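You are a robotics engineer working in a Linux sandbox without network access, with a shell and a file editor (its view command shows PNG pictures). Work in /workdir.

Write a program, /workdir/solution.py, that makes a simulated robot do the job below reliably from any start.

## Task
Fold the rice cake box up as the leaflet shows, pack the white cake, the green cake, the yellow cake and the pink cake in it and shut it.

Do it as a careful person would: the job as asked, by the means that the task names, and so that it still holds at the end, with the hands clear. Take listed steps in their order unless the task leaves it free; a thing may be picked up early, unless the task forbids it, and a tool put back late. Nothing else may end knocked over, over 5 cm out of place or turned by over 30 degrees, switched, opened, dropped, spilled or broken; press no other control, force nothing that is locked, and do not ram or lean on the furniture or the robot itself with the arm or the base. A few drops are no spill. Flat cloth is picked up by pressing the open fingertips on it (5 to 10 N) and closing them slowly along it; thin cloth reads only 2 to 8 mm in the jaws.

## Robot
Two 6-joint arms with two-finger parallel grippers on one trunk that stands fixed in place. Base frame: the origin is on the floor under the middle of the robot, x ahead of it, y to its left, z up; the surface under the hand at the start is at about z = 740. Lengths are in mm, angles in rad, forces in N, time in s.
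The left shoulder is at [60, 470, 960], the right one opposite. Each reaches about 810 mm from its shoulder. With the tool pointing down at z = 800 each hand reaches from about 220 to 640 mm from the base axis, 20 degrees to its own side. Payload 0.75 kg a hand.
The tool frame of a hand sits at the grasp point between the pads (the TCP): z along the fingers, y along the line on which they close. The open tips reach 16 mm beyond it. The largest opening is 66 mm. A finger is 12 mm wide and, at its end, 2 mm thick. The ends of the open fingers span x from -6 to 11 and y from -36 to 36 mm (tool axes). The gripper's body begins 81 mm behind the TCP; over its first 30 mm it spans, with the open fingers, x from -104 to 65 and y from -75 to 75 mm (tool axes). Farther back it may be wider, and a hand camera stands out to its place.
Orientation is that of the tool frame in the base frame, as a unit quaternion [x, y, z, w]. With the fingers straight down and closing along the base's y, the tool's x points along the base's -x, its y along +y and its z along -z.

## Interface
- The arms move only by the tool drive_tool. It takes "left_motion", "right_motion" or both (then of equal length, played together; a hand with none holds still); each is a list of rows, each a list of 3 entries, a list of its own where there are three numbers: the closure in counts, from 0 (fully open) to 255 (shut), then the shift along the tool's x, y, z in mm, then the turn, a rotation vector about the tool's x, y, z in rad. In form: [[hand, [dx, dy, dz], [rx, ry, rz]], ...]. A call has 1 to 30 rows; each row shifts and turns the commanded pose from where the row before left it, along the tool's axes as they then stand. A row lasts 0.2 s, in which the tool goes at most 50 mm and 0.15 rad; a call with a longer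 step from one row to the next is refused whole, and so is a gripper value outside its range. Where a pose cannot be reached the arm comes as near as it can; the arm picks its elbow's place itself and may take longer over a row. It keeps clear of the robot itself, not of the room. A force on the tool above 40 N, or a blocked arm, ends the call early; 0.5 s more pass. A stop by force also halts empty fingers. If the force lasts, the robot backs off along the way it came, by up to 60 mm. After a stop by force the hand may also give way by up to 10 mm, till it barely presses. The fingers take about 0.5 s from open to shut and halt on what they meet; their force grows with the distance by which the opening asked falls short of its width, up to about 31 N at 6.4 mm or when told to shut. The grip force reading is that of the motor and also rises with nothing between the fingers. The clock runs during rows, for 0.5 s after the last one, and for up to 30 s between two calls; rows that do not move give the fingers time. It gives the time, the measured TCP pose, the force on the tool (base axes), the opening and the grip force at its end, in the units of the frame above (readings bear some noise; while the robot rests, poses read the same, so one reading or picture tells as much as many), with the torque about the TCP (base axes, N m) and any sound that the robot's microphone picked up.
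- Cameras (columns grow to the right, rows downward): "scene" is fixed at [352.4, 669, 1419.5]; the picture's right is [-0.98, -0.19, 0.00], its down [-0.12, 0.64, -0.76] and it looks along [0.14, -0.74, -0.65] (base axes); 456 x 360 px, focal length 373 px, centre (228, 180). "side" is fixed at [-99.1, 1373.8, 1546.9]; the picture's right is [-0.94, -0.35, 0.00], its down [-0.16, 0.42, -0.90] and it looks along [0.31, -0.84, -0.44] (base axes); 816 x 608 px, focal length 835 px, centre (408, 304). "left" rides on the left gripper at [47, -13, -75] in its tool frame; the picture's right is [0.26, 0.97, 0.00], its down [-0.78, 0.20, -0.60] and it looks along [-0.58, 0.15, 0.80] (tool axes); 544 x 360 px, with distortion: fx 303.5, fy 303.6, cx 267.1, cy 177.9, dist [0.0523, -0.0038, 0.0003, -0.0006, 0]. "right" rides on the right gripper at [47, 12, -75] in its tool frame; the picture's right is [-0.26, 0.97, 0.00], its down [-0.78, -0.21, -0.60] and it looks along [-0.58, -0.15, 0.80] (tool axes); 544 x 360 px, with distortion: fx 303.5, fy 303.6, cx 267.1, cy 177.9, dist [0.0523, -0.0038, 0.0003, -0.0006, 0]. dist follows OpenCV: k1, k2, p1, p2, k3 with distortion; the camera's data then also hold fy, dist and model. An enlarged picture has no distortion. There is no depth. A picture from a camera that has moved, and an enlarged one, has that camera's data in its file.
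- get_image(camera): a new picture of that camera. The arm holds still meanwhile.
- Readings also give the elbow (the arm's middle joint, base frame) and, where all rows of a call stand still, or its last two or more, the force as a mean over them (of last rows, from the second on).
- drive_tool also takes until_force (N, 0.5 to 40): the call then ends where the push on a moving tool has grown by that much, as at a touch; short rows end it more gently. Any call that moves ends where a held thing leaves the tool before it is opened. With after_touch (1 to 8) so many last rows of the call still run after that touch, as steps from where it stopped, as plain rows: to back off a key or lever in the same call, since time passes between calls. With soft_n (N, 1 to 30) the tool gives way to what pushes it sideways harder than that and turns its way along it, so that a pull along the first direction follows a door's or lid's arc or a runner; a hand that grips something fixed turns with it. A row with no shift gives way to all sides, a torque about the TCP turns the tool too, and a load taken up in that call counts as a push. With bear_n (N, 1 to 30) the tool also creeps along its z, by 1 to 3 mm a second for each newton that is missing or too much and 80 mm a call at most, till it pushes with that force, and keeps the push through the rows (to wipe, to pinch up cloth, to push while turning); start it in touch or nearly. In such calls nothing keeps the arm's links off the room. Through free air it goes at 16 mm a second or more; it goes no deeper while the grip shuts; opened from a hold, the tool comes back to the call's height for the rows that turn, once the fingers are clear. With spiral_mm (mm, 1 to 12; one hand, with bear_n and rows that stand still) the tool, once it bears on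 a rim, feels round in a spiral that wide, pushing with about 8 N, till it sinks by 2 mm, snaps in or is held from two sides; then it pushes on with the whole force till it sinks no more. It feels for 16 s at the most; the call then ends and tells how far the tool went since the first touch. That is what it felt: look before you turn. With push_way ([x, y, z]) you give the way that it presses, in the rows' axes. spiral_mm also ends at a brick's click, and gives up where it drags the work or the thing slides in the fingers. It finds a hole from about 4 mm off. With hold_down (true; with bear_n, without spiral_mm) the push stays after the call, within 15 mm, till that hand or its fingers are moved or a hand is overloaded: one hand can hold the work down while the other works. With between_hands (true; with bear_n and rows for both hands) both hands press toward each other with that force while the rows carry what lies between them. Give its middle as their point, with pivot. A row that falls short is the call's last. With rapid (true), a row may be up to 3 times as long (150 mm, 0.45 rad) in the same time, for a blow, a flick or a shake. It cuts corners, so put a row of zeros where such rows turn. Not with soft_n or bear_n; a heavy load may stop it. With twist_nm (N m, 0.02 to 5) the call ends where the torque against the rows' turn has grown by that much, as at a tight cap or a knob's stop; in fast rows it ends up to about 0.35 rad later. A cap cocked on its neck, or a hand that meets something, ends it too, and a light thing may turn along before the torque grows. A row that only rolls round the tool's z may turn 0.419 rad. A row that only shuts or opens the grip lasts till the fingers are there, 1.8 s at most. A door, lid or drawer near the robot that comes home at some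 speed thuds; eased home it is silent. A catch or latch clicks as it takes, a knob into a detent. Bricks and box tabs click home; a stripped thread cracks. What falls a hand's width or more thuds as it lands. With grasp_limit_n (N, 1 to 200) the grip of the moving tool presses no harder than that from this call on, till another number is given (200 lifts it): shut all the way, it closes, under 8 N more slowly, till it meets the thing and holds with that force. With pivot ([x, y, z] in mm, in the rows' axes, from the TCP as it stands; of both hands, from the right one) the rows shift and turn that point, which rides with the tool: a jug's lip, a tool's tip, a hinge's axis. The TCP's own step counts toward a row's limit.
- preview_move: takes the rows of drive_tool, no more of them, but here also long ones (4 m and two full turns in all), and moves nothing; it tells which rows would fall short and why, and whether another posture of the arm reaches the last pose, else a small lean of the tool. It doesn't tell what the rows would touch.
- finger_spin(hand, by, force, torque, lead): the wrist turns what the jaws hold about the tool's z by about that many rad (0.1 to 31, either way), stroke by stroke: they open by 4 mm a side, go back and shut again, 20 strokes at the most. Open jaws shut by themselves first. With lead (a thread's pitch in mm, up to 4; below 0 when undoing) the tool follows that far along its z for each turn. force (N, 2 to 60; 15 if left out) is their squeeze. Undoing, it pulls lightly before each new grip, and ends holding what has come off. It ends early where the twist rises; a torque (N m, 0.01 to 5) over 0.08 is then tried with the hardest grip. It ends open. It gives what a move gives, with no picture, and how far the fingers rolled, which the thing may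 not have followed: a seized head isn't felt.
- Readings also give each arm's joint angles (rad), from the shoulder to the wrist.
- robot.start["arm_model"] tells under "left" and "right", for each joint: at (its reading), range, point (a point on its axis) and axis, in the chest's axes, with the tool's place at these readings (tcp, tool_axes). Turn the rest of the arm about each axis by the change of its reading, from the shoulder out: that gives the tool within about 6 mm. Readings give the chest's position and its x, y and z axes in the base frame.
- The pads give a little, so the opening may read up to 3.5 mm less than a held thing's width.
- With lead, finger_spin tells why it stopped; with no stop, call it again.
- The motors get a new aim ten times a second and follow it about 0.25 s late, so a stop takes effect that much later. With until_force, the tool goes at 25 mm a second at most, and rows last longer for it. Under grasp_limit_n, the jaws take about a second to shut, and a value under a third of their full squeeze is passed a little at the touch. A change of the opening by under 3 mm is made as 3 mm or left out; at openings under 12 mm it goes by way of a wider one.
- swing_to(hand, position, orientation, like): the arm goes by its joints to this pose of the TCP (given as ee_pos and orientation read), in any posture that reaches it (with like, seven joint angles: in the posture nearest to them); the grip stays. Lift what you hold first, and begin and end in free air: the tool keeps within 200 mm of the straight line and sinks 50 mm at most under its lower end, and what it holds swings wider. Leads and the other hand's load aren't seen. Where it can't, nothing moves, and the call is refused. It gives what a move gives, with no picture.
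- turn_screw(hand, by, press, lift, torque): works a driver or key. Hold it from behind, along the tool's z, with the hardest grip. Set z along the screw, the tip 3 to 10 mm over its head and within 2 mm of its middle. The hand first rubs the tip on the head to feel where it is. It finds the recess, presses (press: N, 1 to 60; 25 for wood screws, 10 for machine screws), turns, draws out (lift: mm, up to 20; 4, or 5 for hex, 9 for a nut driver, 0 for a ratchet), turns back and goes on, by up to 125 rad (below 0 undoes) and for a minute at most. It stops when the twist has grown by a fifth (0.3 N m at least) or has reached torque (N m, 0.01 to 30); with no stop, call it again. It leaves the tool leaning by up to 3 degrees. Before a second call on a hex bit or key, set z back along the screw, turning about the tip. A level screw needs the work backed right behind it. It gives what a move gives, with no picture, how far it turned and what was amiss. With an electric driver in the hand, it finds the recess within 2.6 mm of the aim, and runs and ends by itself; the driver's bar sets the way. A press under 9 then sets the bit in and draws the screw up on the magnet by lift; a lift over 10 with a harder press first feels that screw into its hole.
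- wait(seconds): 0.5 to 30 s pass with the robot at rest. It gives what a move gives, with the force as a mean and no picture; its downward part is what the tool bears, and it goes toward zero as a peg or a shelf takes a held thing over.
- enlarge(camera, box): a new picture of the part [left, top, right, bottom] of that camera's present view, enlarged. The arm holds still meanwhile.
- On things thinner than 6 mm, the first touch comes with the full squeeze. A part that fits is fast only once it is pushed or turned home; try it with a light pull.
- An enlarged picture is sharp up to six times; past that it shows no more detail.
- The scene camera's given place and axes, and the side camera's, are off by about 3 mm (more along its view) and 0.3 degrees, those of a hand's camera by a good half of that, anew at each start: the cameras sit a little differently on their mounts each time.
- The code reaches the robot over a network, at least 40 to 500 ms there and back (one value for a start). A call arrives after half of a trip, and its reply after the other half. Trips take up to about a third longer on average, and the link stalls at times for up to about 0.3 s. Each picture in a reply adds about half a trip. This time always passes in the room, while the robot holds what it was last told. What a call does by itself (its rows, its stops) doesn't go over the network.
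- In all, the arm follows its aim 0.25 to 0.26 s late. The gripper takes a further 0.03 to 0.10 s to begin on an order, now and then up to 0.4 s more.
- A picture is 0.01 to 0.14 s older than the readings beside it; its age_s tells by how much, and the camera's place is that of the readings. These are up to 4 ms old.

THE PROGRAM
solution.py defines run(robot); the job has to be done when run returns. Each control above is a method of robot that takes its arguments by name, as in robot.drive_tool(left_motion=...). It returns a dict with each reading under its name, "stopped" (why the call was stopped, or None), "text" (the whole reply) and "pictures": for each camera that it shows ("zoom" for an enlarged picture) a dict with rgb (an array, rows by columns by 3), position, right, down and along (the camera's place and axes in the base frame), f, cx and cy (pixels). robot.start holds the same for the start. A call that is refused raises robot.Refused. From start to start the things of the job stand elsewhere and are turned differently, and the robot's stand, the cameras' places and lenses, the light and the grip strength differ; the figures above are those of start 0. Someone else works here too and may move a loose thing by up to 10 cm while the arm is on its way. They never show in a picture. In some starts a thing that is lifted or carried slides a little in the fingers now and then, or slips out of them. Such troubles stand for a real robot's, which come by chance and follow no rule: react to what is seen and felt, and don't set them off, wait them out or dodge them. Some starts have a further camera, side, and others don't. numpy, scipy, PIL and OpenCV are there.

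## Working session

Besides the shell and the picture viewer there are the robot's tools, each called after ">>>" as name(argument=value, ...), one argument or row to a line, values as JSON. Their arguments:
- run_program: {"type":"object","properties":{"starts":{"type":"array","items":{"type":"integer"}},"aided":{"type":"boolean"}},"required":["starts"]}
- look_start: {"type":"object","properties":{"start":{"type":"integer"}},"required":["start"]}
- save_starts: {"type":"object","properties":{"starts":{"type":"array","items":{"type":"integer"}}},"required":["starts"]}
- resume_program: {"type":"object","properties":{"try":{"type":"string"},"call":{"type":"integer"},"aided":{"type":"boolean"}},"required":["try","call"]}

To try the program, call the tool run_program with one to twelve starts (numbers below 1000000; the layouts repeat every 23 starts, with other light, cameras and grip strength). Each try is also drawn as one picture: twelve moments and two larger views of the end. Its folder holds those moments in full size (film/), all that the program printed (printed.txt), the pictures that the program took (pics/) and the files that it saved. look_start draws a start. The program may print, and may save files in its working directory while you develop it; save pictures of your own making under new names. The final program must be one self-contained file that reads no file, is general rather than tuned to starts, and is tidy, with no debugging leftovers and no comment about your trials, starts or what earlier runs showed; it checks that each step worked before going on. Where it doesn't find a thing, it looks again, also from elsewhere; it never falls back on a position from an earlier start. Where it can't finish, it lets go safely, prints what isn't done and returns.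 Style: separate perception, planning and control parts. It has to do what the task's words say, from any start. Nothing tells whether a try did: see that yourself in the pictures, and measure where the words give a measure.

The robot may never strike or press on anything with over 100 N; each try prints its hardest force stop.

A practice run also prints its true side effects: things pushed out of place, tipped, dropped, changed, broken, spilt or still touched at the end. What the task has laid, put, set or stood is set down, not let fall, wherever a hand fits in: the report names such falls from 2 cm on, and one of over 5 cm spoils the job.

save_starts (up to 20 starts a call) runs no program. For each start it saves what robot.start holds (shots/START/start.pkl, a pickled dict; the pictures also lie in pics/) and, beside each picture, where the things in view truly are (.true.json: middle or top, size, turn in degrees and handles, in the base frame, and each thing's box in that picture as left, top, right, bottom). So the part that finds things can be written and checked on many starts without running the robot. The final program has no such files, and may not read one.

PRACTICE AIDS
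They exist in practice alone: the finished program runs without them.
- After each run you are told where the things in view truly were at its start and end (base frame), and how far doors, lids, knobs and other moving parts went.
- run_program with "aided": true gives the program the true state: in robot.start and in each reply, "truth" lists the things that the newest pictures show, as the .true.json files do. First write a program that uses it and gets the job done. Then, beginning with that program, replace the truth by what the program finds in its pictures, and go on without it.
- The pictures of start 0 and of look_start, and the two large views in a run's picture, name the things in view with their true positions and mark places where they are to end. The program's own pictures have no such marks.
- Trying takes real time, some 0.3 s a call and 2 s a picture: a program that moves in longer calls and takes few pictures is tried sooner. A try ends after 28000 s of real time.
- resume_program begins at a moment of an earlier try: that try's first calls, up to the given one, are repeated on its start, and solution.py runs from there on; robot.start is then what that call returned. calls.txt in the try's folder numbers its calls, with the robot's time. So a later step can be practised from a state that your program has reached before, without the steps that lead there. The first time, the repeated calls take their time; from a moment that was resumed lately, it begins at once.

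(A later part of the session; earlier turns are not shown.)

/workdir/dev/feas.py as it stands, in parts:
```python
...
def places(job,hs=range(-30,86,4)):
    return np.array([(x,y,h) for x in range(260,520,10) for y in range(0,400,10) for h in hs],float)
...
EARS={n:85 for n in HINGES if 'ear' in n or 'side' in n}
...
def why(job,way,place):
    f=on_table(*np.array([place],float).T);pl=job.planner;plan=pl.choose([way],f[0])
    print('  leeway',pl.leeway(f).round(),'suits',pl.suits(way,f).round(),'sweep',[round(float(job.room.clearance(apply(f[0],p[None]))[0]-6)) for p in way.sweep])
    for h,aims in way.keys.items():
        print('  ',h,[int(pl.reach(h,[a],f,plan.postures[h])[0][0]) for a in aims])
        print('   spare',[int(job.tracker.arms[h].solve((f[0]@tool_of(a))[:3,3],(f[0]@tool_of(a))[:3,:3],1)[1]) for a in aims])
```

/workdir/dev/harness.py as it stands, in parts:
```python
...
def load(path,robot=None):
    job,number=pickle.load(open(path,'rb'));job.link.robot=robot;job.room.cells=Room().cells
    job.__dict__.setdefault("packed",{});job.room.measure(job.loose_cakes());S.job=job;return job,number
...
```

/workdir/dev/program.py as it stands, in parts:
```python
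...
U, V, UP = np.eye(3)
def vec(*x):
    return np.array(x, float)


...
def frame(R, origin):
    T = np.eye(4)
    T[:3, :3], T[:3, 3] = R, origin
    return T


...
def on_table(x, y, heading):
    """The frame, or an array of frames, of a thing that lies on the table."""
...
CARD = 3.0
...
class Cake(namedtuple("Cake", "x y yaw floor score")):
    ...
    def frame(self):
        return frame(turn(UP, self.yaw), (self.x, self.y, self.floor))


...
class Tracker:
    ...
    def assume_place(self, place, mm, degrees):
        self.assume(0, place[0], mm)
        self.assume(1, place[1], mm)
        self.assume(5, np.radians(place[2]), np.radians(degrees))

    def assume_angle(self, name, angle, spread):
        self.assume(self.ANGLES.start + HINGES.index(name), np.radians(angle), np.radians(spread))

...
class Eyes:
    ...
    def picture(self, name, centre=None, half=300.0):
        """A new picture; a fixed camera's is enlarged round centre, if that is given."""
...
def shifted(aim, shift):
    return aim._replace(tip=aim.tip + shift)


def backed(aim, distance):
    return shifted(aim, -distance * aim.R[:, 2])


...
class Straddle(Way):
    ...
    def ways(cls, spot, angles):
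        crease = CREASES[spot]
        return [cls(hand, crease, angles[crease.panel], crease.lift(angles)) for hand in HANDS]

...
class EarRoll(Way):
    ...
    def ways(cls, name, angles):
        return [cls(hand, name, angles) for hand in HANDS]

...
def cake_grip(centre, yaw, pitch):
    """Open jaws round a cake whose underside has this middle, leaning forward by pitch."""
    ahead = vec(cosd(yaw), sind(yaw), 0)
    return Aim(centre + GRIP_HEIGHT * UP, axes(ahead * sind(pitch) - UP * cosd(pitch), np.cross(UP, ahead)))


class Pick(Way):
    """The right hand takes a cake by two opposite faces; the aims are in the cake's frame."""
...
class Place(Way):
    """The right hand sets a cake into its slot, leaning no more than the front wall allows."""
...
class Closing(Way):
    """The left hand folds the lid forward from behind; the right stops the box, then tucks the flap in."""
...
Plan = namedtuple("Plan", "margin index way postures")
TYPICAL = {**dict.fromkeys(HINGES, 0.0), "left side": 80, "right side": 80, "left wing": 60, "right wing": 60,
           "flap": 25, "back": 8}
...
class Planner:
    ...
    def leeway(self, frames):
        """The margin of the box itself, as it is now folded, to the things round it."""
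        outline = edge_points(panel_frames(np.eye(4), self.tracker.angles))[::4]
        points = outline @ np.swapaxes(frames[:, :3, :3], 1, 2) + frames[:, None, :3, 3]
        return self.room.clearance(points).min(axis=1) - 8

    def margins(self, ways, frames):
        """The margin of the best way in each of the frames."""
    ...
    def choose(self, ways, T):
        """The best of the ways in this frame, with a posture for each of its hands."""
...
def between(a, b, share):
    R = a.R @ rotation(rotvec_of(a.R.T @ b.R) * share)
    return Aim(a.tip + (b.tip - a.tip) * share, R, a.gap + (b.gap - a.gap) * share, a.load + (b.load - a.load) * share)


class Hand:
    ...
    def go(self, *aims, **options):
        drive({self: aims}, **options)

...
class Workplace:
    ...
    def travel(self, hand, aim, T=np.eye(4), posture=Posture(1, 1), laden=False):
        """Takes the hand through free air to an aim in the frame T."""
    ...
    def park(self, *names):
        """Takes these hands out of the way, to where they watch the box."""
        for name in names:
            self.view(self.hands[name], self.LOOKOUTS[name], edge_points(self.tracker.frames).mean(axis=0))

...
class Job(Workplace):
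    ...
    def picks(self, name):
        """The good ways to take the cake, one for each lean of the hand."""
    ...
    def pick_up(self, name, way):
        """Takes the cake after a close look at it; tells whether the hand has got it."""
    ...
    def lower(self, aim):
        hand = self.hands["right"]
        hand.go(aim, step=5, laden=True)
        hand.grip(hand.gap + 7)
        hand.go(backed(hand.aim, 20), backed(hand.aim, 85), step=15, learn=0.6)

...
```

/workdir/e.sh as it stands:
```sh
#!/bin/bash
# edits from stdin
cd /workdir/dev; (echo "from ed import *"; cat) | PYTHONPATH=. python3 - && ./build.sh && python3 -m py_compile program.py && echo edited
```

```bash
cd /workdir; cat src/p5_job.py
```

```text
# ======================================================================================
# The job
# ======================================================================================

class Workplace:
    """Both hands and all cameras at the table: looking, getting to the work, and making room for it."""

    LOOKOUTS = {"left": vec(290, 430, TABLE + 330), "right": vec(290, -260, TABLE + 330)}

    def __init__(self, robot):
        self.link = Link(robot)
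        chest = np.array(robot.start["chest position"])
        self.tracker = Tracker({name: Arm(robot.start["arm_model"][name], chest) for name in HANDS})
        self.eyes, self.room = Eyes(self.link, self.tracker), Room()
        self.planner = Planner(self.tracker, self.room)
        self.hands = {name: Hand(name, self.link, self.tracker) for name in HANDS}
        self.agenda = []

    @property
    def angles(self):
        return self.tracker.angles

    def travel(self, hand, aim, T=np.eye(4), posture=Posture(1, 1), laden=False):
        """Takes the hand through free air to an aim in the frame T."""
        hand.frame, hand.flip = T, posture.flip
        goal = hand.readings(aim, posture.bend)
        if goal[4] * hand.servo.q[4] < 0:
            self.pass_to(hand, self.aloft(hand, hand.servo.q), aim.gap, laden)
            hand.swing(self.aloft(hand, goal))
        self.pass_to(hand, goal, aim.gap, laden)

    def aloft(self, hand, q):
        """The same posture with the shoulder raised till the hand is well above the box."""
        q = q.copy()
        while self.tracker.tool(hand.name, q)[2, 3] < TABLE + 225:
            q[1] -= 0.03
        return q

    def pass_to(self, hand, q, gap, laden):
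        tools = self.planner.passage(hand.name, hand.servo.q, q, laden)
        hand.go(*[hand.in_work(tool, gap) for tool in tools], step=45, spin=0.14, ramp=10, learn=0.6, laden=laden)

    def view(self, hand, eye, target):
        """Points the hand's camera from eye at target, unless it does so already."""
        aim, tool = viewpoint(self.eyes.mounts[hand.name], eye, target), hand.tool
        if np.linalg.norm(tool[:3, 3] - tool_of(aim)[:3, 3]) > 35 or np.linalg.norm(rotvec_of(aim.R.T @ tool[:3, :3])) > 0.25:
            self.travel(hand, aim)

    def park(self, *names):
        """Takes these hands out of the way, to where they watch the box."""
        for name in names:
            self.view(self.hands[name], self.LOOKOUTS[name], edge_points(self.tracker.frames).mean(axis=0))

    def look(self, guesses=({},), cameras=HANDS):
        """Finds the box without moving the hands; tells whether that worked."""
        self.tracker.loosen(4, 1.5)
        pictures = self.eyes.pictures(cameras)
        if self.eyes.track(pictures, guesses):
            return True
        pictures += self.eyes.pictures([name for name in (*HANDS, *self.eyes.fixed) if name not in cameras], 450)
        place = place_of(self.tracker.box)
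        return self.eyes.search(pictures, place, 140, place[2] + np.arange(-60, 61, 4), guesses)

    def see(self, guesses=({},), cameras=HANDS):
        """Finds the box, from elsewhere if need be."""
        if self.look(guesses, cameras):
            return
        for shift in (vec(0, 0, 0), vec(110, 0, 30)):
            for name, hand in self.hands.items():
                self.view(hand, self.LOOKOUTS[name] + shift, apply(self.tracker.box, 50 * U))
            if self.look(guesses):
                return
        raise Failure("the box cannot be found")

    def reach_for(self, plan, names):
        """Brings these hands to the start of the plan and looks; tells whether the box is as planned."""
        self.park(*[name for name in HANDS if name not in names])
        for name in names:
            self.travel(self.hands[name], plan.way.keys[name][0], self.tracker.box, plan.postures[name])
        self.see(cameras=HANDS if len(names) == 1 else (*HANDS, "scene"))
        for name in names:
            hand, start = self.hands[name], plan.way.keys[name][0]
            hand.frame = self.tracker.box
            if np.linalg.norm(hand.aim.tip - start.tip) > 18 or np.linalg.norm(rotvec_of(start.R.T @ hand.aim.R)) > 0.15:
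                return False
        return True

    def approach(self, task, names=None):
        """Gets to the start of a task; gives the plan, fitted to the panels as they were last seen."""
        for _ in range(4):
            plan = self.make_room(task)
            if self.reach_for(plan, names or list(plan.way.keys)):
                return plan._replace(way=task(self.angles)[plan.index])
        raise Failure("the box does not stay in its place")

    def make_room(self, task):
        """Moves the box if the task cannot be done where it is; gives the plan for the task."""
        for needed, fineness in ((Planner.ENOUGH, 1), (4.5, 2.5), (3, 1), (1.5, 2.5), (0, 2.5)):
            ways = task(self.angles)
            plan = self.planner.choose(ways, self.tracker.box)
            if min(plan.margin, *self.planner.leeway(self.tracker.box[None])) >= needed:
                return plan
            route = self.planner.route([ways] + [later(TYPICAL) for later in self.agenda], fineness)
            while len(route) > 1:
                route = self.slide(route)
        plan = self.planner.choose(task(self.angles), self.tracker.box)
        if plan.margin < -5:
            raise Failure("there is no place within reach to work on the box")
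        return plan

    def moves(self, route):
        return inverse(self.tracker.box) @ on_table(*route[1:].T)

    def slide(self, route):
        """Moves the box along as much of the route as one grip allows; gives the rest of the route."""
        for count in range(len(route), 1, -1):
            plan = self.planner.choose(Slide.ways(self.moves(route[:count]), self.angles), self.tracker.box)
            if plan.margin > (6 if count > 2 else -5):
                break
        else:
            raise Failure("the box is out of reach")
        name, = plan.way.keys
        if not self.reach_for(plan, [name]):
            return []
        hand, way = self.hands[name], Slide(name, plan.way.wall, self.angles, self.moves(route[:count]))
        path = [aim._replace(gap=0.0 if way.wall else OPEN) for aim in way.keys[name][2:-1]]
        if way.wall:
            hand.pinch(way.way_in)
            hold = inverse(hand.tool) @ self.tracker.box
            hand.go(*path[1:], step=15, spin=0.08, hold=1)
        else:
            hand.go(way.way_in[1], learn=0.8)
            hand.go(path[0], step=4)
            hold = inverse(hand.tool) @ self.tracker.box
            hand.drag(path)
        self.tracker.assume_place(place_of(hand.tool @ hold), 6, 4)
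        hand.go(hand.in_work(hand.tool, hand.servo.gap))
        hand.release(distance=80 - hand.aim.tip[2])
        self.see()
        astray = np.abs(place_of(inverse(on_table(*route[count - 1])) @ self.tracker.box)) > (20, 20, 10)
        return [] if astray.any() else route[count - 1:]

    def free_hands(self):
        """After a stop: opens the hands and draws them back."""
        for hand in self.hands.values():
            if hand.tool[2, 3] < TABLE + 220:
                with suppress(Stopped):
                    hand.release(min(OPEN, hand.gap + 14), 20)
                    hand.go(shifted(backed(hand.aim, 25), 35 * UP))


class Job(Workplace):
    """The steps of the job. Each does its work again until the cameras show it done."""

    def __init__(self, robot):
        super().__init__(robot)
        self.cakes, self.packed, self.stops = {}, {}, 0

    def steps(self):
        """What is to be done, each with its method and the task that needs room."""
        def panel(name, **rests):
            return f"raising the {name}", partial(self.raise_panel, name, **rests), partial(Straddle.ways, name)

        def start(spot, enough):
            return f"prying up the {spot}", partial(self.start_panel, spot, enough), partial(Straddle.ways, spot)

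        ears = [f"{side} {end} ear" for end in ("front", "back") for side in HANDS]
        return [
            ("finding the blank", self.survey, None),
            *[step for side in HANDS for step in (start(f"{side} back ear", 12), start(f"{side} back ear's root", 6),
                                                  panel(f"{side} side", wanted=81, enough=72, fold=160))],
            *[(f"folding in the {name}", partial(self.fold_ear, name), partial(EarRoll.ways, name)) for name in ears],
            ("raising the front wall", self.curl_front, FrontCurl.ways),
            ("locking the inner wall", self.lock_front, FrontTuck.ways),
            ("lifting the lid off the table", partial(self.crease_back, 63, 3), TipBack.ways),
            *[panel(f"{side} wing", wanted=86, enough=82, fold=169) for side in HANDS],
            panel("flap", wanted=60, enough=52, fold=135),
            ("creasing the back wall", partial(self.crease_back, 97, 20), TipBack.ways),
            *[(f"packing the {name} cake", partial(self.pack, name), partial(Place.ways, slot, [Pick(0, 13)]))
              for name, slot in zip(CAKES, SLOTS)],
            ("shutting the lid", self.shut, Closing.ways),
        ]

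    def persist(self, attempt, done, tries, guesses=lambda: ({},)):
        """Makes attempts until done() holds; tells whether it does in the end."""
        self.stops = 0
        for count in range(tries):
            if done():
                return True
            try:
                attempt(count)
            except Stopped:
                self.stops += 1
                self.free_hands()
                self.tracker.loosen(10, 5)
                self.see(guesses())
        return done()

    # ---- finding things ----------------------------------------------------------------

    def survey(self):
        """Finds the blank, the arms' errors, the cakes and the obstacles."""
        eyes, everywhere = self.eyes, (vec(400, 100), 270, np.arange(-180, 180, 5))
        pictures = list(eyes.fixed.values())
        if not eyes.search(pictures, *everywhere):
            for name, hand in self.hands.items():
                self.view(hand, self.LOOKOUTS[name], vec(400, 100, TABLE))
            if not eyes.search([eyes.picture(name) for name in (*HANDS, *eyes.fixed)], *everywhere):
                raise Failure("the blank cannot be found")
        self.park(*HANDS)
        for name, hand in self.hands.items():
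            for aim in [None] + self.planner.tour(name, eyes.mounts[name], hand.servo.q, 4):
                if aim:
                    with suppress(Stopped):
                        self.travel(hand, aim)
                views = eyes.pictures([name, "scene"])
                pictures.append(views[0])
                if not eyes.track(views):
                    self.see()
            self.park(name)
        pictures += self.survey_cakes(pictures)
        self.room.carve(eyes.views(pictures), self.tracker.frames, list(self.cakes.values()))

    def survey_cakes(self, pictures):
        """Notes where the cakes are; gives the further pictures that this took."""
        def on_board(x, y):
            return TABLE + BOARD_THICKNESS

        finds = [self.eyes.find_cake(name, pictures, vec(430, 0), 450, on_board) for name in ("yellow", "green")]
        centre = np.mean([cake[:2] for cake in finds if cake] or [(430, -200)], axis=0)
        closer = [self.view_from_above(centre, turned) for turned in (-35, 35)]
        finds = {name: self.eyes.find_cake(name, closer, centre, 200, on_board) for name in CAKES}
        self.cakes = {name: cake for name, cake in finds.items() if cake}
        return closer

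    def view_from_above(self, place, turned=0.0):
        """A picture of this place by the right hand's camera."""
        aim = self.planner.view_from_above("right", self.eyes.mounts["right"], vec(*place[:2], TABLE), turned)
        self.travel(self.hands["right"], aim)
        return self.eyes.picture("right")

    def in_box_frame(self, x, y):
        return apply(inverse(self.tracker.box), (x, y, TABLE))[:2]

    def inside(self, x, y):
        return np.all(np.abs(self.in_box_frame(x, y)) < (75, 80))

    def floor_at(self, x, y):
        return TABLE + (CARD if self.inside(x, y) else BOARD_THICKNESS if self.room.raised(x, y) else 0)

    def find_cake(self, name):
        """Looks for the cake where it was last seen, then farther and from elsewhere."""
        last = vec(*self.cakes[name][:2]) if name in self.cakes else vec(430, -150)
        cake = self.eyes.find_cake(name, [self.view_from_above(last)], last, 140, self.floor_at)
        for place in (last, self.tracker.box[:2, 3], vec(400, -250)):
            if cake is None:
                pictures = [self.view_from_above(place, 30), *map(self.eyes.picture, ("left", *self.eyes.fixed))]
                cake = self.eyes.find_cake(name, pictures, place, 330, self.floor_at)
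        if cake is None:
            raise Failure(f"the {name} cake cannot be found")
        self.cakes[name] = cake

    # ---- folding -----------------------------------------------------------------------

    def rests(self, name, *rests):
        """Guesses at a panel's angle; a side that has been folded far may have bent its ears."""
        ears = {ear: (min(self.angles[ear], 0), 14) for ear in HINGES if PANELS[ear].parent == name}
        return [{name: (rest, 7), **(ears if rest > 60 else {})} for rest in rests]

    def stroke(self, spot, fold=0.0):
        """Pries the panel up at this spot if it lies on the table, else folds it as far as that."""
        way = self.approach(partial(Straddle.ways, spot)).way
        stroke = Stroke(self.hands[next(iter(way.keys))], way, 4.0 * self.stops)
        stroke.seat()
        rest = max(way.angle, spring_back(stroke.fold(fold) if fold and not way.flat else stroke.pry()))
        stroke.leave()
        self.tracker.loosen(8, 3)
        halfway = [(rest + way.angle) / 2] if rest > way.angle + 25 else []
        self.see(self.rests(way.crease.panel, rest, *halfway, way.angle))

    def start_panel(self, spot, enough):
        name = CREASES[spot].panel
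        self.persist(lambda count: self.stroke(spot), lambda: self.angles[name] >= enough, 4,
                     lambda: self.rests(name, self.angles[name], 20))

    def raise_panel(self, name, wanted, enough, fold):
        """Folds a side, a wing or the flap beyond upright till it rests at the wanted angle."""
        def attempt(count):
            self.stroke(name, fold)

        def guesses():
            return self.rests(name, self.angles[name], 25, 50, 75)

        self.persist(attempt, lambda: self.angles[name] >= enough, 9, guesses)
        self.persist(attempt, lambda: not enough <= self.angles[name] < wanted, 2, guesses)
        if self.angles[name] < enough:
            raise Failure(f"the {name} does not stay up")

    def fold_ear(self, name):
        def attempt(count):
            way = self.approach(partial(EarRoll.ways, name)).way
            hand = self.hands[next(iter(way.keys))]
            hand.pinch([way.aim(way.angle, 36.0, 28), way.aim(way.angle, 36.0)])
            fold = min(160 + 3 * count, 166)
            hand.go(*map(way.aim, np.linspace(way.angle, fold, 22)[1:]), spin=0.149, hold=1)
            hand.go(*map(way.aim, np.linspace(fold, 92, 9)[1:]), spin=0.149)
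            hand.release(30.0, 48)
            self.tracker.loosen(15, 8)
            self.see([{name: (angle, 8)} for angle in (80, 55, way.angle)])

        def guesses():
            return [{name: (angle, 10)} for angle in (self.angles[name], 25, 55, 80)]

        if not self.persist(attempt, lambda: self.angles[name] >= 77, 4, guesses) and self.angles[name] < 70:
            raise Failure(f"the {name} does not stay in")

    def work_on_front(self, task, work, guesses):
        """Holds the box in the left hand while the right does its work."""
        left, right = self.hands.values()
        plan, wall = self.approach(task, ["left"]), self.angles["left side"]
        left.pinch(plan.way.way_in)
        left.go(plan.way.hold(0))
        self.tracker.assume_angle("left side", 90, 2)
        self.travel(right, plan.way.keys["right"][0], left.frame, plan.postures["right"])
        self.look(cameras=("right", "scene"))
        right.frame = self.tracker.box
        work(plan.way)
        left.release()
        self.tracker.assume_angle("left side", max(wall, 84), 4)
        self.park(*HANDS)
        self.see(guesses(), (*HANDS, "scene"))

    @staticmethod
    def front_rests(*names):
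        """Guesses at the front panels' angles. Once they are home, they hold the sides and front ears square."""
        def guess(spread, *angles):
            return {hinge: (angle, spread) for hinge, angle in zip(("front", "top", "inner"), angles)}

        square = {hinge: (89.5, 1) for hinge in HINGES if hinge.endswith(("side", "front ear"))}
        rests = {"flat": guess(5, 3, 0, 0), "raised": guess(7, 25, 3, 2), "curled": guess(8, 50, 38, 6),
                 "loose": guess(9, 54, 55, 33), "home": {**guess(3, 90, 80, 99), **square}}
        return [rests[name] for name in names]

    def curl_front(self):
        """Rolls the front wall up, and the panels on it over, till the inner wall stays upright or beyond."""
        left, right = self.hands.values()

        def curl(way):
            left.go(way.hold(way.tilt), spin=0.05, hold=1)
            right.go(*way.hooking, step=10, learn=0.5)
            left.go(way.hold(0), spin=0.04, hold=1)
            right.go(*way.curling, step=9)
            right.go(*way.leaving, step=20)

        guesses = partial(self.front_rests, "curled", "loose", "raised", "flat")
        if not self.persist(lambda count: self.work_on_front(FrontCurl.ways, curl, guesses),
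                            lambda: front_edge(self.angles)[0] > -130, 4, guesses):
            raise Failure("the front wall does not stay up")

    def lock_front(self):
        """Tucks the inner wall in over the ears, and clicks its tabs into their slots."""
        right, clicks = self.hands["right"], self.link.clicks

        def tuck(way):
            right.go(*way.entering[:2], learn=0.8)
            right.go(*way.entering[2:], step=10)
            right.go(*[way.tucking(*stage) for stage in ((195, 17, 3), (210, 12, 6), (220, 8, 6))], step=5, hold=1)
            right.go(*[way.tucking(*stage) for stage in ((230, 4, 5), (240, 0, 5), (248, 0, 4))], step=4, hold=1)
            right.ask(0.0)
            right.go(way.clamp(0, 2), hold=1, grasp_limit_n=FULL_SQUEEZE)
            for lean, press in ((-3, 6), (-5, 9), (-7, 10)):
                right.go(way.clamp(8), spin=0.05, hold=1)
                right.go(way.clamp(lean, press), spin=0.05, hold=1)
                if clicked():
                    break
            right.release(40.0, 70)

        def clicked():
            return self.link.clicks >= clicks + 2

        def guesses():
            return self.front_rests("home") if clicked() else self.front_rests("home", "loose", "curled")

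        self.persist(lambda count: self.work_on_front(FrontTuck.ways, tuck, guesses),
                     lambda: clicked() and front_is_up(self.angles), 5, guesses)
        if not front_is_up(self.angles):
            raise Failure("the inner wall does not click in")

    def crease_back(self, tip, enough):
        """Tips the box back by this angle or more, till the back wall rests at an angle that is enough."""
        def guesses():
            return [{"back": (back, 6), "lid": (1, 3)} for back in (1.5 * enough, 0.3 * enough, 2.4 * enough)]

        def attempt(count):
            way = self.approach(TipBack.ways).way
            hand, angles = self.hands[next(iter(way.keys))], np.linspace(0, min(tip + 8 * count, 97), 15)
            hand.pinch(way.way_in)
            hand.go(*[way.aim(angle, 4) for angle in angles[1:]], hold=2)
            hand.go(*[way.aim(angle, angle / 25) for angle in angles[-2::-1]], spin=0.149, hold=1)
            hand.release()
            self.tracker.loosen(8, 3)
            self.see(guesses())

        if not self.persist(attempt, lambda: self.angles["back"] >= enough, 4, guesses):
            raise Failure("the back wall does not take a crease")

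    # ---- packing -----------------------------------------------------------------------

    def pack(self, name):
        def attempt(count):
            self.park("left")
            self.see()
            self.find_cake(name)
            if self.note_packed(name, 12 + 3 * count):
                return
            picks = self.picks(name)
            if not picks:
                if not self.note_packed(name, np.inf):
                    raise Failure(f"the {name} cake is out of reach")
                return
            slot = free_slot(list(self.packed.values()))
            way = self.make_room(partial(Place.ways, slot, picks)).way
            self.park("left")
            if self.pick_up(name, way.pick):
                self.set_down(name, way)
                self.note_packed(name, 12)

        if not self.persist(attempt, lambda: name in self.packed, 7):
            raise Failure(f"the {name} cake does not get into the box")
        self.room.measure(self.loose_cakes())

    def loose_cakes(self, but=None):
        return [cake for name, cake in self.cakes.items() if name != but and name not in self.packed]

    def note_packed(self, name, astray):
        """Counts the cake as packed if it lies in the box, no farther than this from an empty slot."""
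        place = self.in_box_frame(*self.cakes[name][:2])
        slot, taken = nearest_slot(place), map(nearest_slot, self.packed.values())
        near = np.abs(place - SLOTS[slot]).max() < astray and (slot not in taken or np.isinf(astray))
        if near and self.inside(*self.cakes[name][:2]):
            self.packed[name] = place
        return name in self.packed

    def picks(self, name):
        """The good ways to take the cake, one for each lean of the hand."""
        others = [Cake(*apply(self.tracker.box, (*place, 0))[:2], 0, TABLE, 1) for place in self.packed.values()]
        self.room.measure(self.loose_cakes(but=name) + others, face_points(self.tracker.frames))
        plans = [self.planner.choose([Pick(yaw, pitch) for yaw in (0, 90, 180, 270)], self.cakes[name].frame)
                 for pitch in Pick.PITCHES]
        self.room.measure(self.loose_cakes())
        needed = np.clip(max(plan.margin for plan in plans) - 2, -7, Planner.ENOUGH)
        return [plan.way for plan in plans if plan.margin >= needed]

    def pick_up(self, name, way):
        """Takes the cake after a close look at it; tells whether the hand has got it."""
        hand, cake = self.hands["right"], self.cakes[name]
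        over, grip, lifted = way.keys["right"]
        self.travel(hand, over, cake.frame)
        seen = self.eyes.find_cake(name, [self.eyes.picture("right")], cake, 40, self.floor_at)
        if seen is None or np.hypot(seen.x - cake.x, seen.y - cake.y) > 20:
            return False
        self.cakes[name] = seen._replace(yaw=cake.yaw + (seen.yaw - cake.yaw + 45) % 90 - 45)
        hand.frame = self.cakes[name].frame
        hand.go(backed(grip, 32), learn=0.8)
        hand.go(grip, step=12, learn=0.6)
        hand.grip(0.0, 8, grasp_limit_n=3)
        if not CAKE_SIZE[0] - 6 < hand.gap < CAKE_SIZE[0] + 6:
            hand.release(OPEN, 70)
            return False
        hand.go(lifted._replace(gap=0.0), step=20, laden=True)
        return True

    def set_down(self, name, way):
        """Sets the held cake into its slot, or back where it was if the slot is no longer within reach."""
        hand, home = self.hands["right"], self.cakes[name].frame
        for _ in range(3):
            self.travel(hand, way.aim(66), self.tracker.box, laden=True)
            if not self.look() or self.planner.choose([way], self.tracker.box).margin < -5:
                break
            hand.frame = self.tracker.box
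            if np.linalg.norm(hand.aim.tip - way.aim(66).tip) < 12:
                hand.go(way.aim(52), way.aim(40), step=15, learn=0.8, laden=True)
                hand.go(way.aim(12), step=10, learn=0.6, laden=True)
                self.lower(way.aim(1))
                self.look()
                slot = apply(self.tracker.box, (*way.slot, 0))
                self.cakes[name] = self.eyes.find_cake(name, self.eyes.pictures(HANDS), slot, 40, self.floor_at) \
                    or self.cakes[name]
                return
        self.travel(hand, way.pick.keys["right"][2]._replace(gap=0.0), home, laden=True)
        self.lower(way.pick.grip._replace(gap=0.0))

    def lower(self, aim):
        hand = self.hands["right"]
        hand.go(aim, step=5, laden=True)
        hand.grip(hand.gap + 7)
        hand.go(backed(hand.aim, 20), backed(hand.aim, 85), step=15, learn=0.6)

    # ---- shutting ----------------------------------------------------------------------

    def shut(self):
        left, right = self.hands.values()

        def guesses():
            stages = (88, 93, 88, 3), (75, 70, 75, 7), (62, 45, 72, 8), (55, 20, 72, 8), (35, 5, 72, 8)
            return [dict(zip(("back", "lid", "flap"), ((a, spread) for a in angles))) for *angles, spread in stages]

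        def attempt(count):
            way = self.approach(Closing.ways).way
            drive({left: [way.behind], right: [way.tucker((-98, 38))]}, learn=0.8)
            right.go(way.tucker((-87, 36)), step=10, learn=0.5)
            left.go(*way.raising(), way.on_lid(70, 22, 44), step=16)
            left.go(*[way.on_lid(*stage) for stage in ((82, 26, 44), (90, 32, 45), (91, 45, 48))], step=8)
            left.go(way.on_lid(91, 55, 52), way.on_lid(91, 62, 53), step=6, hold=1)
            self.tracker.assume_angle("back", 90, 2)
            self.tracker.assume_angle("lid", 60, 5)
            if self.look(cameras=(*HANDS, "scene")):
                left.frame = right.frame = self.tracker.box
            self.tuck_flap(way, self.angles["back"] + self.angles["lid"] - 90, self.angles["flap"])
            self.park(*HANDS)
            self.see(guesses(), (*HANDS, "scene"))

        if not self.persist(attempt, lambda: self.angles["back"] > 82 and self.angles["back"] + self.angles["lid"] > 175,
                            3, guesses):
            raise Failure("the lid does not stay shut")

    def tuck_flap(self, way, lid, flap):
        left, right = self.hands.values()

        def on_flap(*stage):
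            return way.tucker(way.flap_point(*stage))

        touch = way.flap_point(lid, flap, 25)
        right.go(*map(way.tucker, ((-98, 50), touch + (-30, 0), touch + (-8, 6))), step=15, learn=0.6)
        right.go(*[on_flap(lid + 4 * k, flap + (110 - flap) * k, 25) for k in (0, 0.5, 1)], step=6, hold=1)
        drive({left: [way.on_lid(90, 70, 52), way.on_lid(90, 78, 50)],
               right: [on_flap(72, 108, 24), on_flap(79, 103, 17)]}, step=5, hold=1)
        drive({left: [way.on_lid(90, 82, 50, 1), way.on_lid(90, 84, 50, 1)],
               right: [way.tucker((-85, 66)), way.tucker((-100, 75))]}, step=5, hold=1)
        right.go(way.tucker((-80, 100)), way.tucker((-50, 85)), step=15, learn=0.6)
        right.go(way.tucker((-50, 55), 2), step=6, hold=1)
        left.go(*way.away(), step=15)
        right.go(way.tucker((-55, 80)), way.tucker((-120, 150)), step=15)


def run(robot):
    job = Job(robot)
    steps = job.steps()
    for number, (_, step, _) in enumerate(steps):
        job.agenda = [task for _, _, task in steps[number:] if task]
        try:
            step()
        except (Failure, Stopped, robot.Refused) as trouble:
            job.free_hands()
            print(f"Given up: {trouble}. Not done: {', '.join(what for what, _, _ in steps[number:])}.")
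            return
    print("The box is folded, packed and shut.")
```

```bash
cd /workdir; cat dev/dryrun.py dev/feas.py dev/drysum.sh dev/brief.py; nproc
```

```text
"""kinematic stand-in for the robot: checks the program's logic and the planner"""
from harness import *
from t_perc import truth
import program as P
class Fake:
    class Refused(Exception): pass
    def __init__(s,st):
        s.start=st;s.r={k:v for k,v in st.items() if k!='pictures'};s.rows=0
        s.arms={h:Arm(st['arm_model'][h],np.array(st['chest position'])) for h in HANDS}
        s.T={h:s.arms[h].forward(np.array(st[h+'_joint angles'])[JOINTS]) for h in HANDS}
    def set(s,h,T,bend=None):
        q0=np.array(s.r[h+'_joint angles'])[JOINTS];q=wrap(s.arms[h].solve(T[:3,3],T[:3,:3],bend or np.sign(q0[4]))[0]);s.T[h]=T
        if bend is None and np.abs(q-q0).max()>.45: log('!! jump',h,np.degrees(q0),np.degrees(q))
        s.r[h+'_joint angles']=np.insert(q,2,0);s.r[h+'_ee_pos']=T[:3,3];s.r[h+'_orientation']=Rotation.from_matrix(T[:3,:3]).as_quat()
    def drive_tool(s,**k):
        for h in HANDS:
            for g,d,r in k.get(h+'_motion',[]):
                s.set(h,s.T[h]@nudge(np.r_[d,r]));s.r[h+'_finger_gap']=49. if k.get('grasp_limit_n')==3 else 66*(1-g/255);s.r[h+'_grip_force']=7.
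        n=max(len(k.get(h+'_motion',[])) for h in HANDS);s.r['time_s']+=.2*n+.8;s.r['stopped']=None;s.r['text']='';return dict(s.r)
    def swing_to(s,hand,position,orientation,like):
        s.set(hand,frame(Rotation.from_quat(orientation).as_matrix(),position),np.sign(like[5]));return dict(s.r)
def mock(job,T):
    def track(pictures,guesses=({},)):
        for n,(a,sp) in guesses[0].items(): job.tracker.assume_angle(n,a,1)
        return True
    job.eyes.track=track;job.eyes.picture=lambda *a,**k:None
    def find(name,pictures,centre,reach,floor_at):
        if job.inside(*centre[:2]): return Cake(*centre[:2],0,743,1)
        t=T[name+' cake'];return Cake(*t['centre'][:2],t['yaw'],752,1)
    job.eyes.find_cake=find
if __name__=='__main__':
    P.Stroke.fold=lambda s,t:t;P.STIFFNESS=P.STIFFNESS*1e6;P.FRICTION=P.FRICTION*0
    os.makedirs('/workdir/t/dry',exist_ok=True);os.chdir('/workdir/t/dry');open('log.txt','w')
    for a in sys.argv[1:]:
        if a.isdigit():
            n=int(a);st=pickle.load(open(f'/workdir/shots/{n}/start.pkl','rb'));T=truth(n);robot=Fake(st);job=S.job=Job(robot)
            pics=list(job.eyes.fixed.values());job.eyes.search(pics,vec(400,100),270,np.arange(-40,90,5))
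            for h in HANDS:
                p=Picture(h,st['pictures'][h],job.link.joints(h));job.eyes.track([p]);pics.append(p)
            mock(job,T);job.cakes={c:job.eyes.find_cake(c,0,(0,0),0,0) for c in CAKES}
            job.room.carve(job.eyes.views(pics),job.tracker.frames,list(job.cakes.values()));room_picture(job);job.park(*HANDS)
            log('tour',[len(job.planner.tour(h,job.eyes.mounts[h],job.hands[h].servo.q,40)) for h in HANDS])
        else:
            job,_=load(glob.glob(f'/workdir/runs/{a}/stage01*')[0]);r=job.link.reading;robot=Fake.__new__(Fake);robot.r=dict(r);robot.arms=job.tracker.arms
            robot.T={h:job.hands[h].servo.command for h in HANDS};job.link.robot=robot
            for h in job.hands.values(): h.sag*=0
            mock(job,{c+' cake':dict(centre=k[:2],yaw=k.yaw) for c,k in job.cakes.items()})
        steps=job.steps();log('#####',a,place_of(job.tracker.box))
        for number,(what,step,_) in list(enumerate(steps))[1:]:
            job.agenda=[task for _,_,task in steps[number:] if task];log('=',what)
            try: step()
            except Failure as e: log('FAIL',e);break
        log('t',robot.r['time_s'])
        pickle.dump((job.tracker,job.room.heights),open(f'/tmp/end_{a}.pkl','wb'))
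"""best margin of each task anywhere, per stage01 pickle"""
from harness import *
def places(job,hs=range(-30,86,4)):
    return np.array([(x,y,h) for x in range(260,520,10) for y in range(0,400,10) for h in hs],float)
def best(job,ways,angles):
    p=places(job);f=on_table(*p.T)
    for n,a in angles.items(): job.tracker.assume_angle(n,a,1)
    lw=job.planner.leeway(f);ok=lw>-5;m=np.minimum(job.planner.margins(ways,f[ok]),lw[ok]);i=m.argmax()
    return f'{m[i]:.0f} {p[ok][i].astype(int).tolist()} n10={(m>10).sum()}'
EARS={n:85 for n in HINGES if 'ear' in n or 'side' in n}
if __name__=='__main__':
    for a in sys.argv[1:]:
        job,_=load(glob.glob(f'/workdir/runs/{a}/stage01*')[0])
        print(a,best(job,FrontRoll.ways(TYPICAL),EARS))
def why(job,way,place):
    f=on_table(*np.array([place],float).T);pl=job.planner;plan=pl.choose([way],f[0])
    print('  leeway',pl.leeway(f).round(),'suits',pl.suits(way,f).round(),'sweep',[round(float(job.room.clearance(apply(f[0],p[None]))[0]-6)) for p in way.sweep])
    for h,aims in way.keys.items():
        print('  ',h,[int(pl.reach(h,[a],f,plan.postures[h])[0][0]) for a in aims])
        print('   spare',[int(job.tracker.arms[h].solve((f[0]@tool_of(a))[:3,3],(f[0]@tool_of(a))[:3,:3],1)[1]) for a in aims])
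#!/bin/bash
sed 's/^[0-9]* //' /workdir/t/dry/log.txt | awk '/####/{printf "\n%s",$0;n=0;next} /^=/{n++;next} /^route/{printf " |%d %s %s %s",n,$6,$7,$8;next} /FAIL/{printf " %d %s",n,$0} /jump/{printf " J%d",n} /^reach/{split($3,a,"=");if(a[2]<8)printf " m%d:%s%s",n,substr($2,1,2),a[2]}' | sed 's/\.[0-9]//g' | cut -c1-330; echo
import sys,re
"""short form of a log"""
for path in sys.argv[1:]:
    print('#',path); last=''
    for l in open(f'/workdir/runs/{path}/log.txt'):
        n,_,l=l.rstrip().partition(' ')
        if l.startswith('cake') and int(n)<70 or (l.startswith('look') and l.split()[1] in('lSC','rSC') and int(n)<60): continue
        if l.startswith('reach'): last=l[6:];continue
        if l.startswith('look') and last and 'Slide' not in last: continue
        if l.startswith('seated'): l=last+' '+re.sub(r'A/B.*F \[\S+ \S+ (\S+)\]',r'F\1',l[7:]);last=''
        elif l.startswith('gripped'): l=last+' '+re.sub(r'A/B.*(gap \S+).*q',r'\1',l);last=''
        elif l.startswith('look'):
            if last: l=last;last=''
            else: l=re.sub(r'look \S+ (\d+/\d+)\S*',r'  \1',l).replace('.0','')
        elif l.startswith('STOP'): l=l[:95]
        print(n,l[:190])
2
```

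```bash
cd /workdir; sed -n 385,489p src/p2_perception.py
```

```text
    def __init__(self):
        self.cells = self.CORNER + self.CELL * np.moveaxis(np.indices(self.SHAPE, "f4"), 0, -1)
        self.heights = np.zeros(self.SHAPE[:2])
        self.measure([])

    def carve(self, views, frames, cakes):
        """Finds the height of every place from views of (picture, table colour) of the flat blank."""
        levels = self.cells[:, :, ::2]
        clear = np.zeros(levels.shape[:3], bool)
        for picture, table in views:
            pixels = picture.project(levels).reshape(len(levels), -1, 2)
            clear |= (sample(bare_table(picture, table), pixels) > 0.9).reshape(clear.shape)
        heights = np.where(clear.any(axis=2), clear.argmax(axis=2), levels.shape[2]) * 2 * self.CELL
        ground = self.cells[:, :, 0]
        from_blank = apply(inverse(frames[0]), ground.reshape(-1, 3))
        blank = sum(in_polygon(panel.outline, from_blank) for panel in PANELS.values()).reshape(heights.shape)
        heights[ndimage.binary_dilation(blank) | (ground[..., 0] < self.EDGE)] = 0
        heights *= ndimage.binary_opening(heights > 0, np.ones((3, 3)))
        board = np.linalg.norm(ground[..., :2] - np.mean([cake[:2] for cake in cakes], axis=0), axis=2) < 185
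        self.heights = np.where(board, np.minimum(heights, BOARD_THICKNESS + 8), heights)
        self.measure(cakes)

    def measure(self, cakes, points=np.zeros((0, 3))):
        """Works out the distance from every cell to the nearest obstacle, these cakes and points included."""
        solid = self.cells[..., 2] < TABLE + self.heights[..., None]
        solid[tuple(np.clip(np.round((points - self.CORNER) / self.CELL), 0, vec(*self.SHAPE) - 1).astype(int).T)] = True
        solid |= np.all((self.cells >= STAND_LOW - 4) & (self.cells <= STAND_HIGH), axis=-1)
        for cake in cakes:
            near = np.linalg.norm(self.cells[..., :2] - cake[:2], axis=-1) < 32
            solid |= near & (self.cells[..., 2] < cake.floor + CAKE_SIZE[2])
        self.distance = ndimage.distance_transform_edt(~solid, sampling=self.CELL).astype("f4")

    def clearance(self, points):
        cells = np.moveaxis((points - self.CORNER) / self.CELL, -1, 0)
        return ndimage.map_coordinates(self.distance, cells, order=1, mode="nearest") - 2

    def raised(self, x, y):
        return self.heights[tuple(np.round((vec(x, y) - self.CORNER[:2]) / self.CELL).astype(int))] > 0


class Eyes:
    """Takes pictures and finds the box and the cakes in them."""

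    def __init__(self, link, tracker):
        self.link, self.tracker = link, tracker
        start = link.reading["pictures"]
        self.fixed = {name: Picture(name, start[name]) for name in Tracker.FIXED if name in start}
        self.mounts = {hand: inverse(tracker.arms[hand].forward(link.joints(hand))) @ Picture(hand, start[hand]).pose
                       for hand in HANDS}
        self.table = {}

    def picture(self, name, centre=None, half=300.0):
        """A new picture; a fixed camera's is enlarged round centre, if that is given."""
        if name in self.fixed and centre is not None:
            whole = self.fixed[name]
            depth = max((centre - whole.eye) @ whole.pose[:3, 2], 1)
            extent = whole.size * min(0.5, whole.focal[0] * half / depth / whole.size[0])
            middle = np.clip(whole.project(centre), extent, whole.size - extent)
            box = [int(round(v)) for v in (*(middle - extent), *(middle + extent))]
            picture = Picture(name, self.link.call("enlarge", camera=name, box=box)["pictures"]["zoom"])
        else:
            picture = Picture(name, self.link.call("get_image", camera=name)["pictures"][name])
        if name in HANDS:
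            picture.q = self.link.joints(name)
            self.tracker.note_posture(name, picture.q)
        self.tracker.place(picture)
        return picture

    def pictures(self, names, half=300.0):
        centre = edge_points(self.tracker.frames).mean(axis=0)
        return [self.picture(name, centre, half) for name in names]

    def track(self, pictures, guesses=({},)):
        """Follows the box into these pictures; tells whether it was found."""
        if not self.tracker.update(pictures, guesses):
            return False
        for picture in pictures:
            colour = table_colour(picture, self.tracker.frames)
            if colour is not None:
                self.table.setdefault(picture.name, []).append(colour)
        return True

    def search(self, pictures, centre, reach, headings, guesses=({},)):
        """Finds the box anew; tells whether it was found."""
        before = place_of(self.tracker.box)
        angles = {**self.tracker.angles, **{name: angle for name, (angle, _) in guesses[0].items()}}
        self.tracker.assume_place(search_box(pictures, angles, centre, reach, headings), 6, 2)
        found = self.track(pictures, guesses)
        if not found:
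            self.tracker.assume_place(before, 10, 4)
        return found

    def views(self, pictures):
        """The pictures whose camera's table colour is known, each with that colour."""
        for picture in pictures:
            self.tracker.place(picture)
        return [(p, np.median(self.table[p.name], axis=0)) for p in pictures if p.name in self.table]

    def find_cake(self, name, pictures, centre, reach, floor_at):
        """The cake within reach of centre, or None; floor_at(x, y) tells what it would lie on."""
        views, centre = self.views(pictures), vec(*centre[:2])
        cake = search_cake(views, name, centre, floor_at(*centre), reach, 3.0, (0, 30, 60))
        for reach, step, yaws in ((24, 2.0, np.arange(-45, 45, 9)), (6, 1.0, np.arange(-9, 10, 3))):
            cake = search_cake(views, name, vec(*cake[:2]), floor_at(*cake[:2]), reach, step, cake.yaw + yaws)
        return cake if cake.score > 0.5 else None
```

```bash
cd /workdir/dev; cat > diag.py <<'E'
from feas import *
for a in sys.argv[1:]:
    job,_=load(glob.glob(f'/workdir/runs/{a}/stage01*')[0])
    for n,x in {**EARS,'front':90,'top':80,'inner':99,'back':30,'left wing':85,'right wing':85,'flap':55}.items(): job.tracker.assume_angle(n,x,1)
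    print(a,{k:np.round(c[:3]).tolist() for k,c in job.cakes.items()})
    p=places(job);f=on_table(*p.T);lw=job.planner.leeway(f);ok=lw>5;p=p[ok];f=f[ok]
    for s in SLOTS:
        out=[]
        for pitch in (13,20,27,33):
            m=job.planner.margins([Place(s,pitch,Pick(0,pitch))],f)
            out.append(' '.join(f'{(m[(p[:,2]>=h)&(p[:,2]<h+20)]>8).sum():4d}' for h in (0,20,40,60,70)))
        print(s,' | '.join(out))
    m=job.planner.margins(Closing.ways({'back':30,'lid':2}),f);print('closing',(m>8).sum(),p[m.argmax()],m.max())
    why(job,Place(SLOTS[2],20,Pick(0,20)),p[m.argmax()])
    for name in CAKES:
        job.packed={n:SLOTS[i] for i,n in enumerate(CAKES[:CAKES.index(name)])}
        job.tracker.assume_place(p[m.argmax()],1,1)
        print(name,[w.pitch for w in job.picks(name)])
E
python3 diag.py 071_start35 071_start41
```

```text
071_start35 {'white': [468.0, -113.0, 3.0], 'green': [460.0, -16.0, 9.0], 'yellow': [372.0, -121.0, -3.0], 'pink': [362.0, -25.0, 6.0]}
[38.  34.5]    0    0    0    0    0 |    0    0    0    0    0 |    0    0    0    0    0 |    0    0    0    0    1
[-24.   34.5]    0    0    0    0    2 |    0    0    0   13   27 |    0    0    3   68   92 |    0    0    8  113  131
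[ 38.  -34.5]    0    0    0    0    0 |    0    0    0    0    0 |    0    0    0    0    0 |    1    0    0    0    0
[-24.  -34.5]    5    0    0    0    0 |   15   11    4    3    4 |   22   46   38   51   46 |   30   86   88  113   95
closing 51 [390. 180.  50.] 16.0
  leeway [11.] suits [386.] sweep []
   right [-174, -167]
   spare [-84, -80]
white [6, 13, 20, 27, 34]
green [6, 13, 20, 27, 34, 41]
yellow [6, 13, 20, 27, 34, 41]
pink [6, 13, 20, 27, 34, 41]
071_start41 {'white': [320.0, -114.0, -6.0], 'green': [415.0, -128.0, 0.0], 'yellow': [335.0, -20.0, 75.0], 'pink': [430.0, -36.0, -6.0]}
[38.  34.5]    0    0    0    0    0 |    0    0    0    0    0 |    0    0    0    0    0 |    0    0    0    1    2
[-24.   34.5]    0    0    0    1    3 |    0    0    0   32   51 |    0    0    2  129  154 |    0    0   19  223  236
[ 38.  -34.5]    0    0    0    0    0 |    0    0    0    0    0 |    0    0    0    0    0 |    0    0    0    0    0
[-24.  -34.5]    0    0    0    0    0 |    4    2    0   13   11 |    6   17   37   88   76 |   11   53  110  181  143
closing 65 [390. 200.  50.] 16.0
  leeway [41.] suits [394.] sweep []
   right [-208, -202]
   spare [-101, -98]
white [6, 13, 20, 27, 34]
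green [6, 13, 20, 27, 34, 41]
yellow [6, 13, 20, 27, 34, 41]
pink [6, 13, 20, 27, 34, 41]
```

```bash
cd /workdir; cp -r src src_ctx12; ./e.sh <<'E'
between(p3,'class Pick(Way):','class Closing(Way):','''class Pick(Way):
    """A hand takes a cake by two opposite faces; the aims are in the cake's frame."""

    flips = bends = (1,)
    PITCHES = 6, 13, 20, 27, 34, 41

    def __init__(self, hand, yaw, pitch):
        self.hand, self.pitch, self.grip = hand, pitch, cake_grip(np.zeros(3), yaw, pitch)
        self.keys = {hand: [backed(self.grip, 70), self.grip, shifted(self.grip, 50 * UP)]}


class Place(Way):
    """The hand that has picked a cake sets it into its slot, leaning no more than the front wall allows."""

    flips = bends = (1,)

    @classmethod
    def ways(cls, slot, picks, angles):
        """The ways that lean about as much as one of these picks, so that the cake comes down nearly level."""
        ways = []
        for hand, pitch in itertools.product(HANDS, (13, 20, 27, 33)):
            alike = [pick for pick in picks if pick.hand == hand and abs(pick.pitch - pitch) <= 14]
            if alike:
                ways.append(cls(slot, pitch, min(alike, key=lambda pick: abs(pick.pitch - pitch))))
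        return ways

    def __init__(self, slot, pitch, pick):
        self.slot, self.pitch, self.pick = slot, pitch, pick
        self.effort = abs(pitch - 20) / 4 + abs(pitch - pick.pitch) / 2
        self.keys = {pick.hand: [self.aim(66), self.aim(0)]}

    def aim(self, height):
        return cake_grip(vec(*self.slot, CARD + height), 0, self.pitch)._replace(gap=0.0)


''')
sub(p5,'''partial(self.pack, name), partial(Place.ways, slot, [Pick(0, 13)]))''','''partial(self.pack, name), partial(self.placings, name, slot))''')
sub(p5,'''            self.park("left")
            if self.pick_up(name, way.pick):''','''            self.park(*[hand for hand in HANDS if hand != way.pick.hand])
            if self.pick_up(name, way.pick):''')
sub(p5,'''    def picks(self, name):
        """The good ways to take the cake, one for each lean of the hand."""''','''    def placings(self, name, slot, angles):
        """The ways to set the cake into the slot, as far as can be told in advance."""
        picks = self.picks(name) if name in self.cakes else []
        return Place.ways(slot, picks or [Pick("right", 0, 13)], angles)

    def picks(self, name):
        """The good ways to take the cake, one for each hand and each lean of it."""''')
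sub(p5,'''        plans = [self.planner.choose([Pick(yaw, pitch) for yaw in (0, 90, 180, 270)], self.cakes[name].frame)
                 for pitch in Pick.PITCHES]''','''        plans = [self.planner.choose([Pick(hand, yaw, pitch) for yaw in (0, 90, 180, 270)], self.cakes[name].frame)
                 for hand in HANDS for pitch in Pick.PITCHES]''')
sub(p5,'''        hand, cake = self.hands["right"], self.cakes[name]
        over, grip, lifted = way.keys["right"]''','''        hand, cake = self.hands[way.hand], self.cakes[name]
        over, grip, lifted = way.keys[way.hand]''')
sub(p5,'''[self.eyes.picture("right")], cake, 40''','''[self.eyes.picture(way.hand)], cake, 40''')
sub(p5,'''        hand, home = self.hands["right"], self.cakes[name].frame''','''        hand, home = self.hands[way.pick.hand], self.cakes[name].frame''')
sub(p5,'''self.lower(way.aim(1))''','''hand.lay_down(way.aim(1))''')
between(p5,'''        self.travel(hand, way.pick.keys["right"][2]''','''    # ---- shutting''','''        self.travel(hand, way.pick.keys[hand.name][2]._replace(gap=0.0), home, laden=True)
        hand.lay_down(way.pick.grip._replace(gap=0.0))

''')
sub(p4,'''    def drag(self, path):''','''    def lay_down(self, aim):
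        """Lowers what the hand holds to this aim, lets go of it, and draws the fingers back along themselves."""
        self.go(aim, step=5, laden=True)
        self.grip(self.gap + 7)
        self.go(backed(self.aim, 20), backed(self.aim, 85), step=15, learn=0.6)

    def drag(self, path):''')
E
cd dev; time python3 dryrun.py 071_start35 071_start41 071_start25 071_start32; ./drysum.sh
```

```text
edited

##### 071_start35 [448 267 74] |5 [448 365 32] |11 [392 210 32] m11:Fr7 |12 [350 182 32] m12:Fr7 m12:Fr7 m12:Fr7 m12:Fr7 m12:Fr7 |13 [392 182 74] |14 [420 224 56] |15 [364 280 50] |17 [322 224 74] |18 [294 154 80] |19 [322 168 80] |22 [392 196 50]
##### 071_start41 [313 279 -13] |1 [369 447 -13] |4 [439 363 34] |11 [383 223 34] |11 [394 212 29] |12 [338 183 35] m12:Fr5 |12 [324 183 41] |13 [338 169 59] |14 [338 197 47] |17 [324 169 71] |22 [380 197 53]
##### 071_start25 [323 237 1] |1 [379 195 1] |11 [407 195 31] |12 [351 153 37] |13 [393 167 73] |14 [421 209 55] |15 [364 265 55] |16 [336 195 67] |18 [308 139 79] |22 [392 181 49]
##### 071_start32 [270 149 -17] |1 [326 135 -17] |5 [368 219 6] |11 [382 149 48] |12 [368 134 42] |13 [396 64 84] |14 [340 163 42] |15 [382 50 84] |22 [368 51 78] |22 [351 50 76] m22:Cl5

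real	1m34.291s
user	1m31.439s
sys	0m2.773s
```

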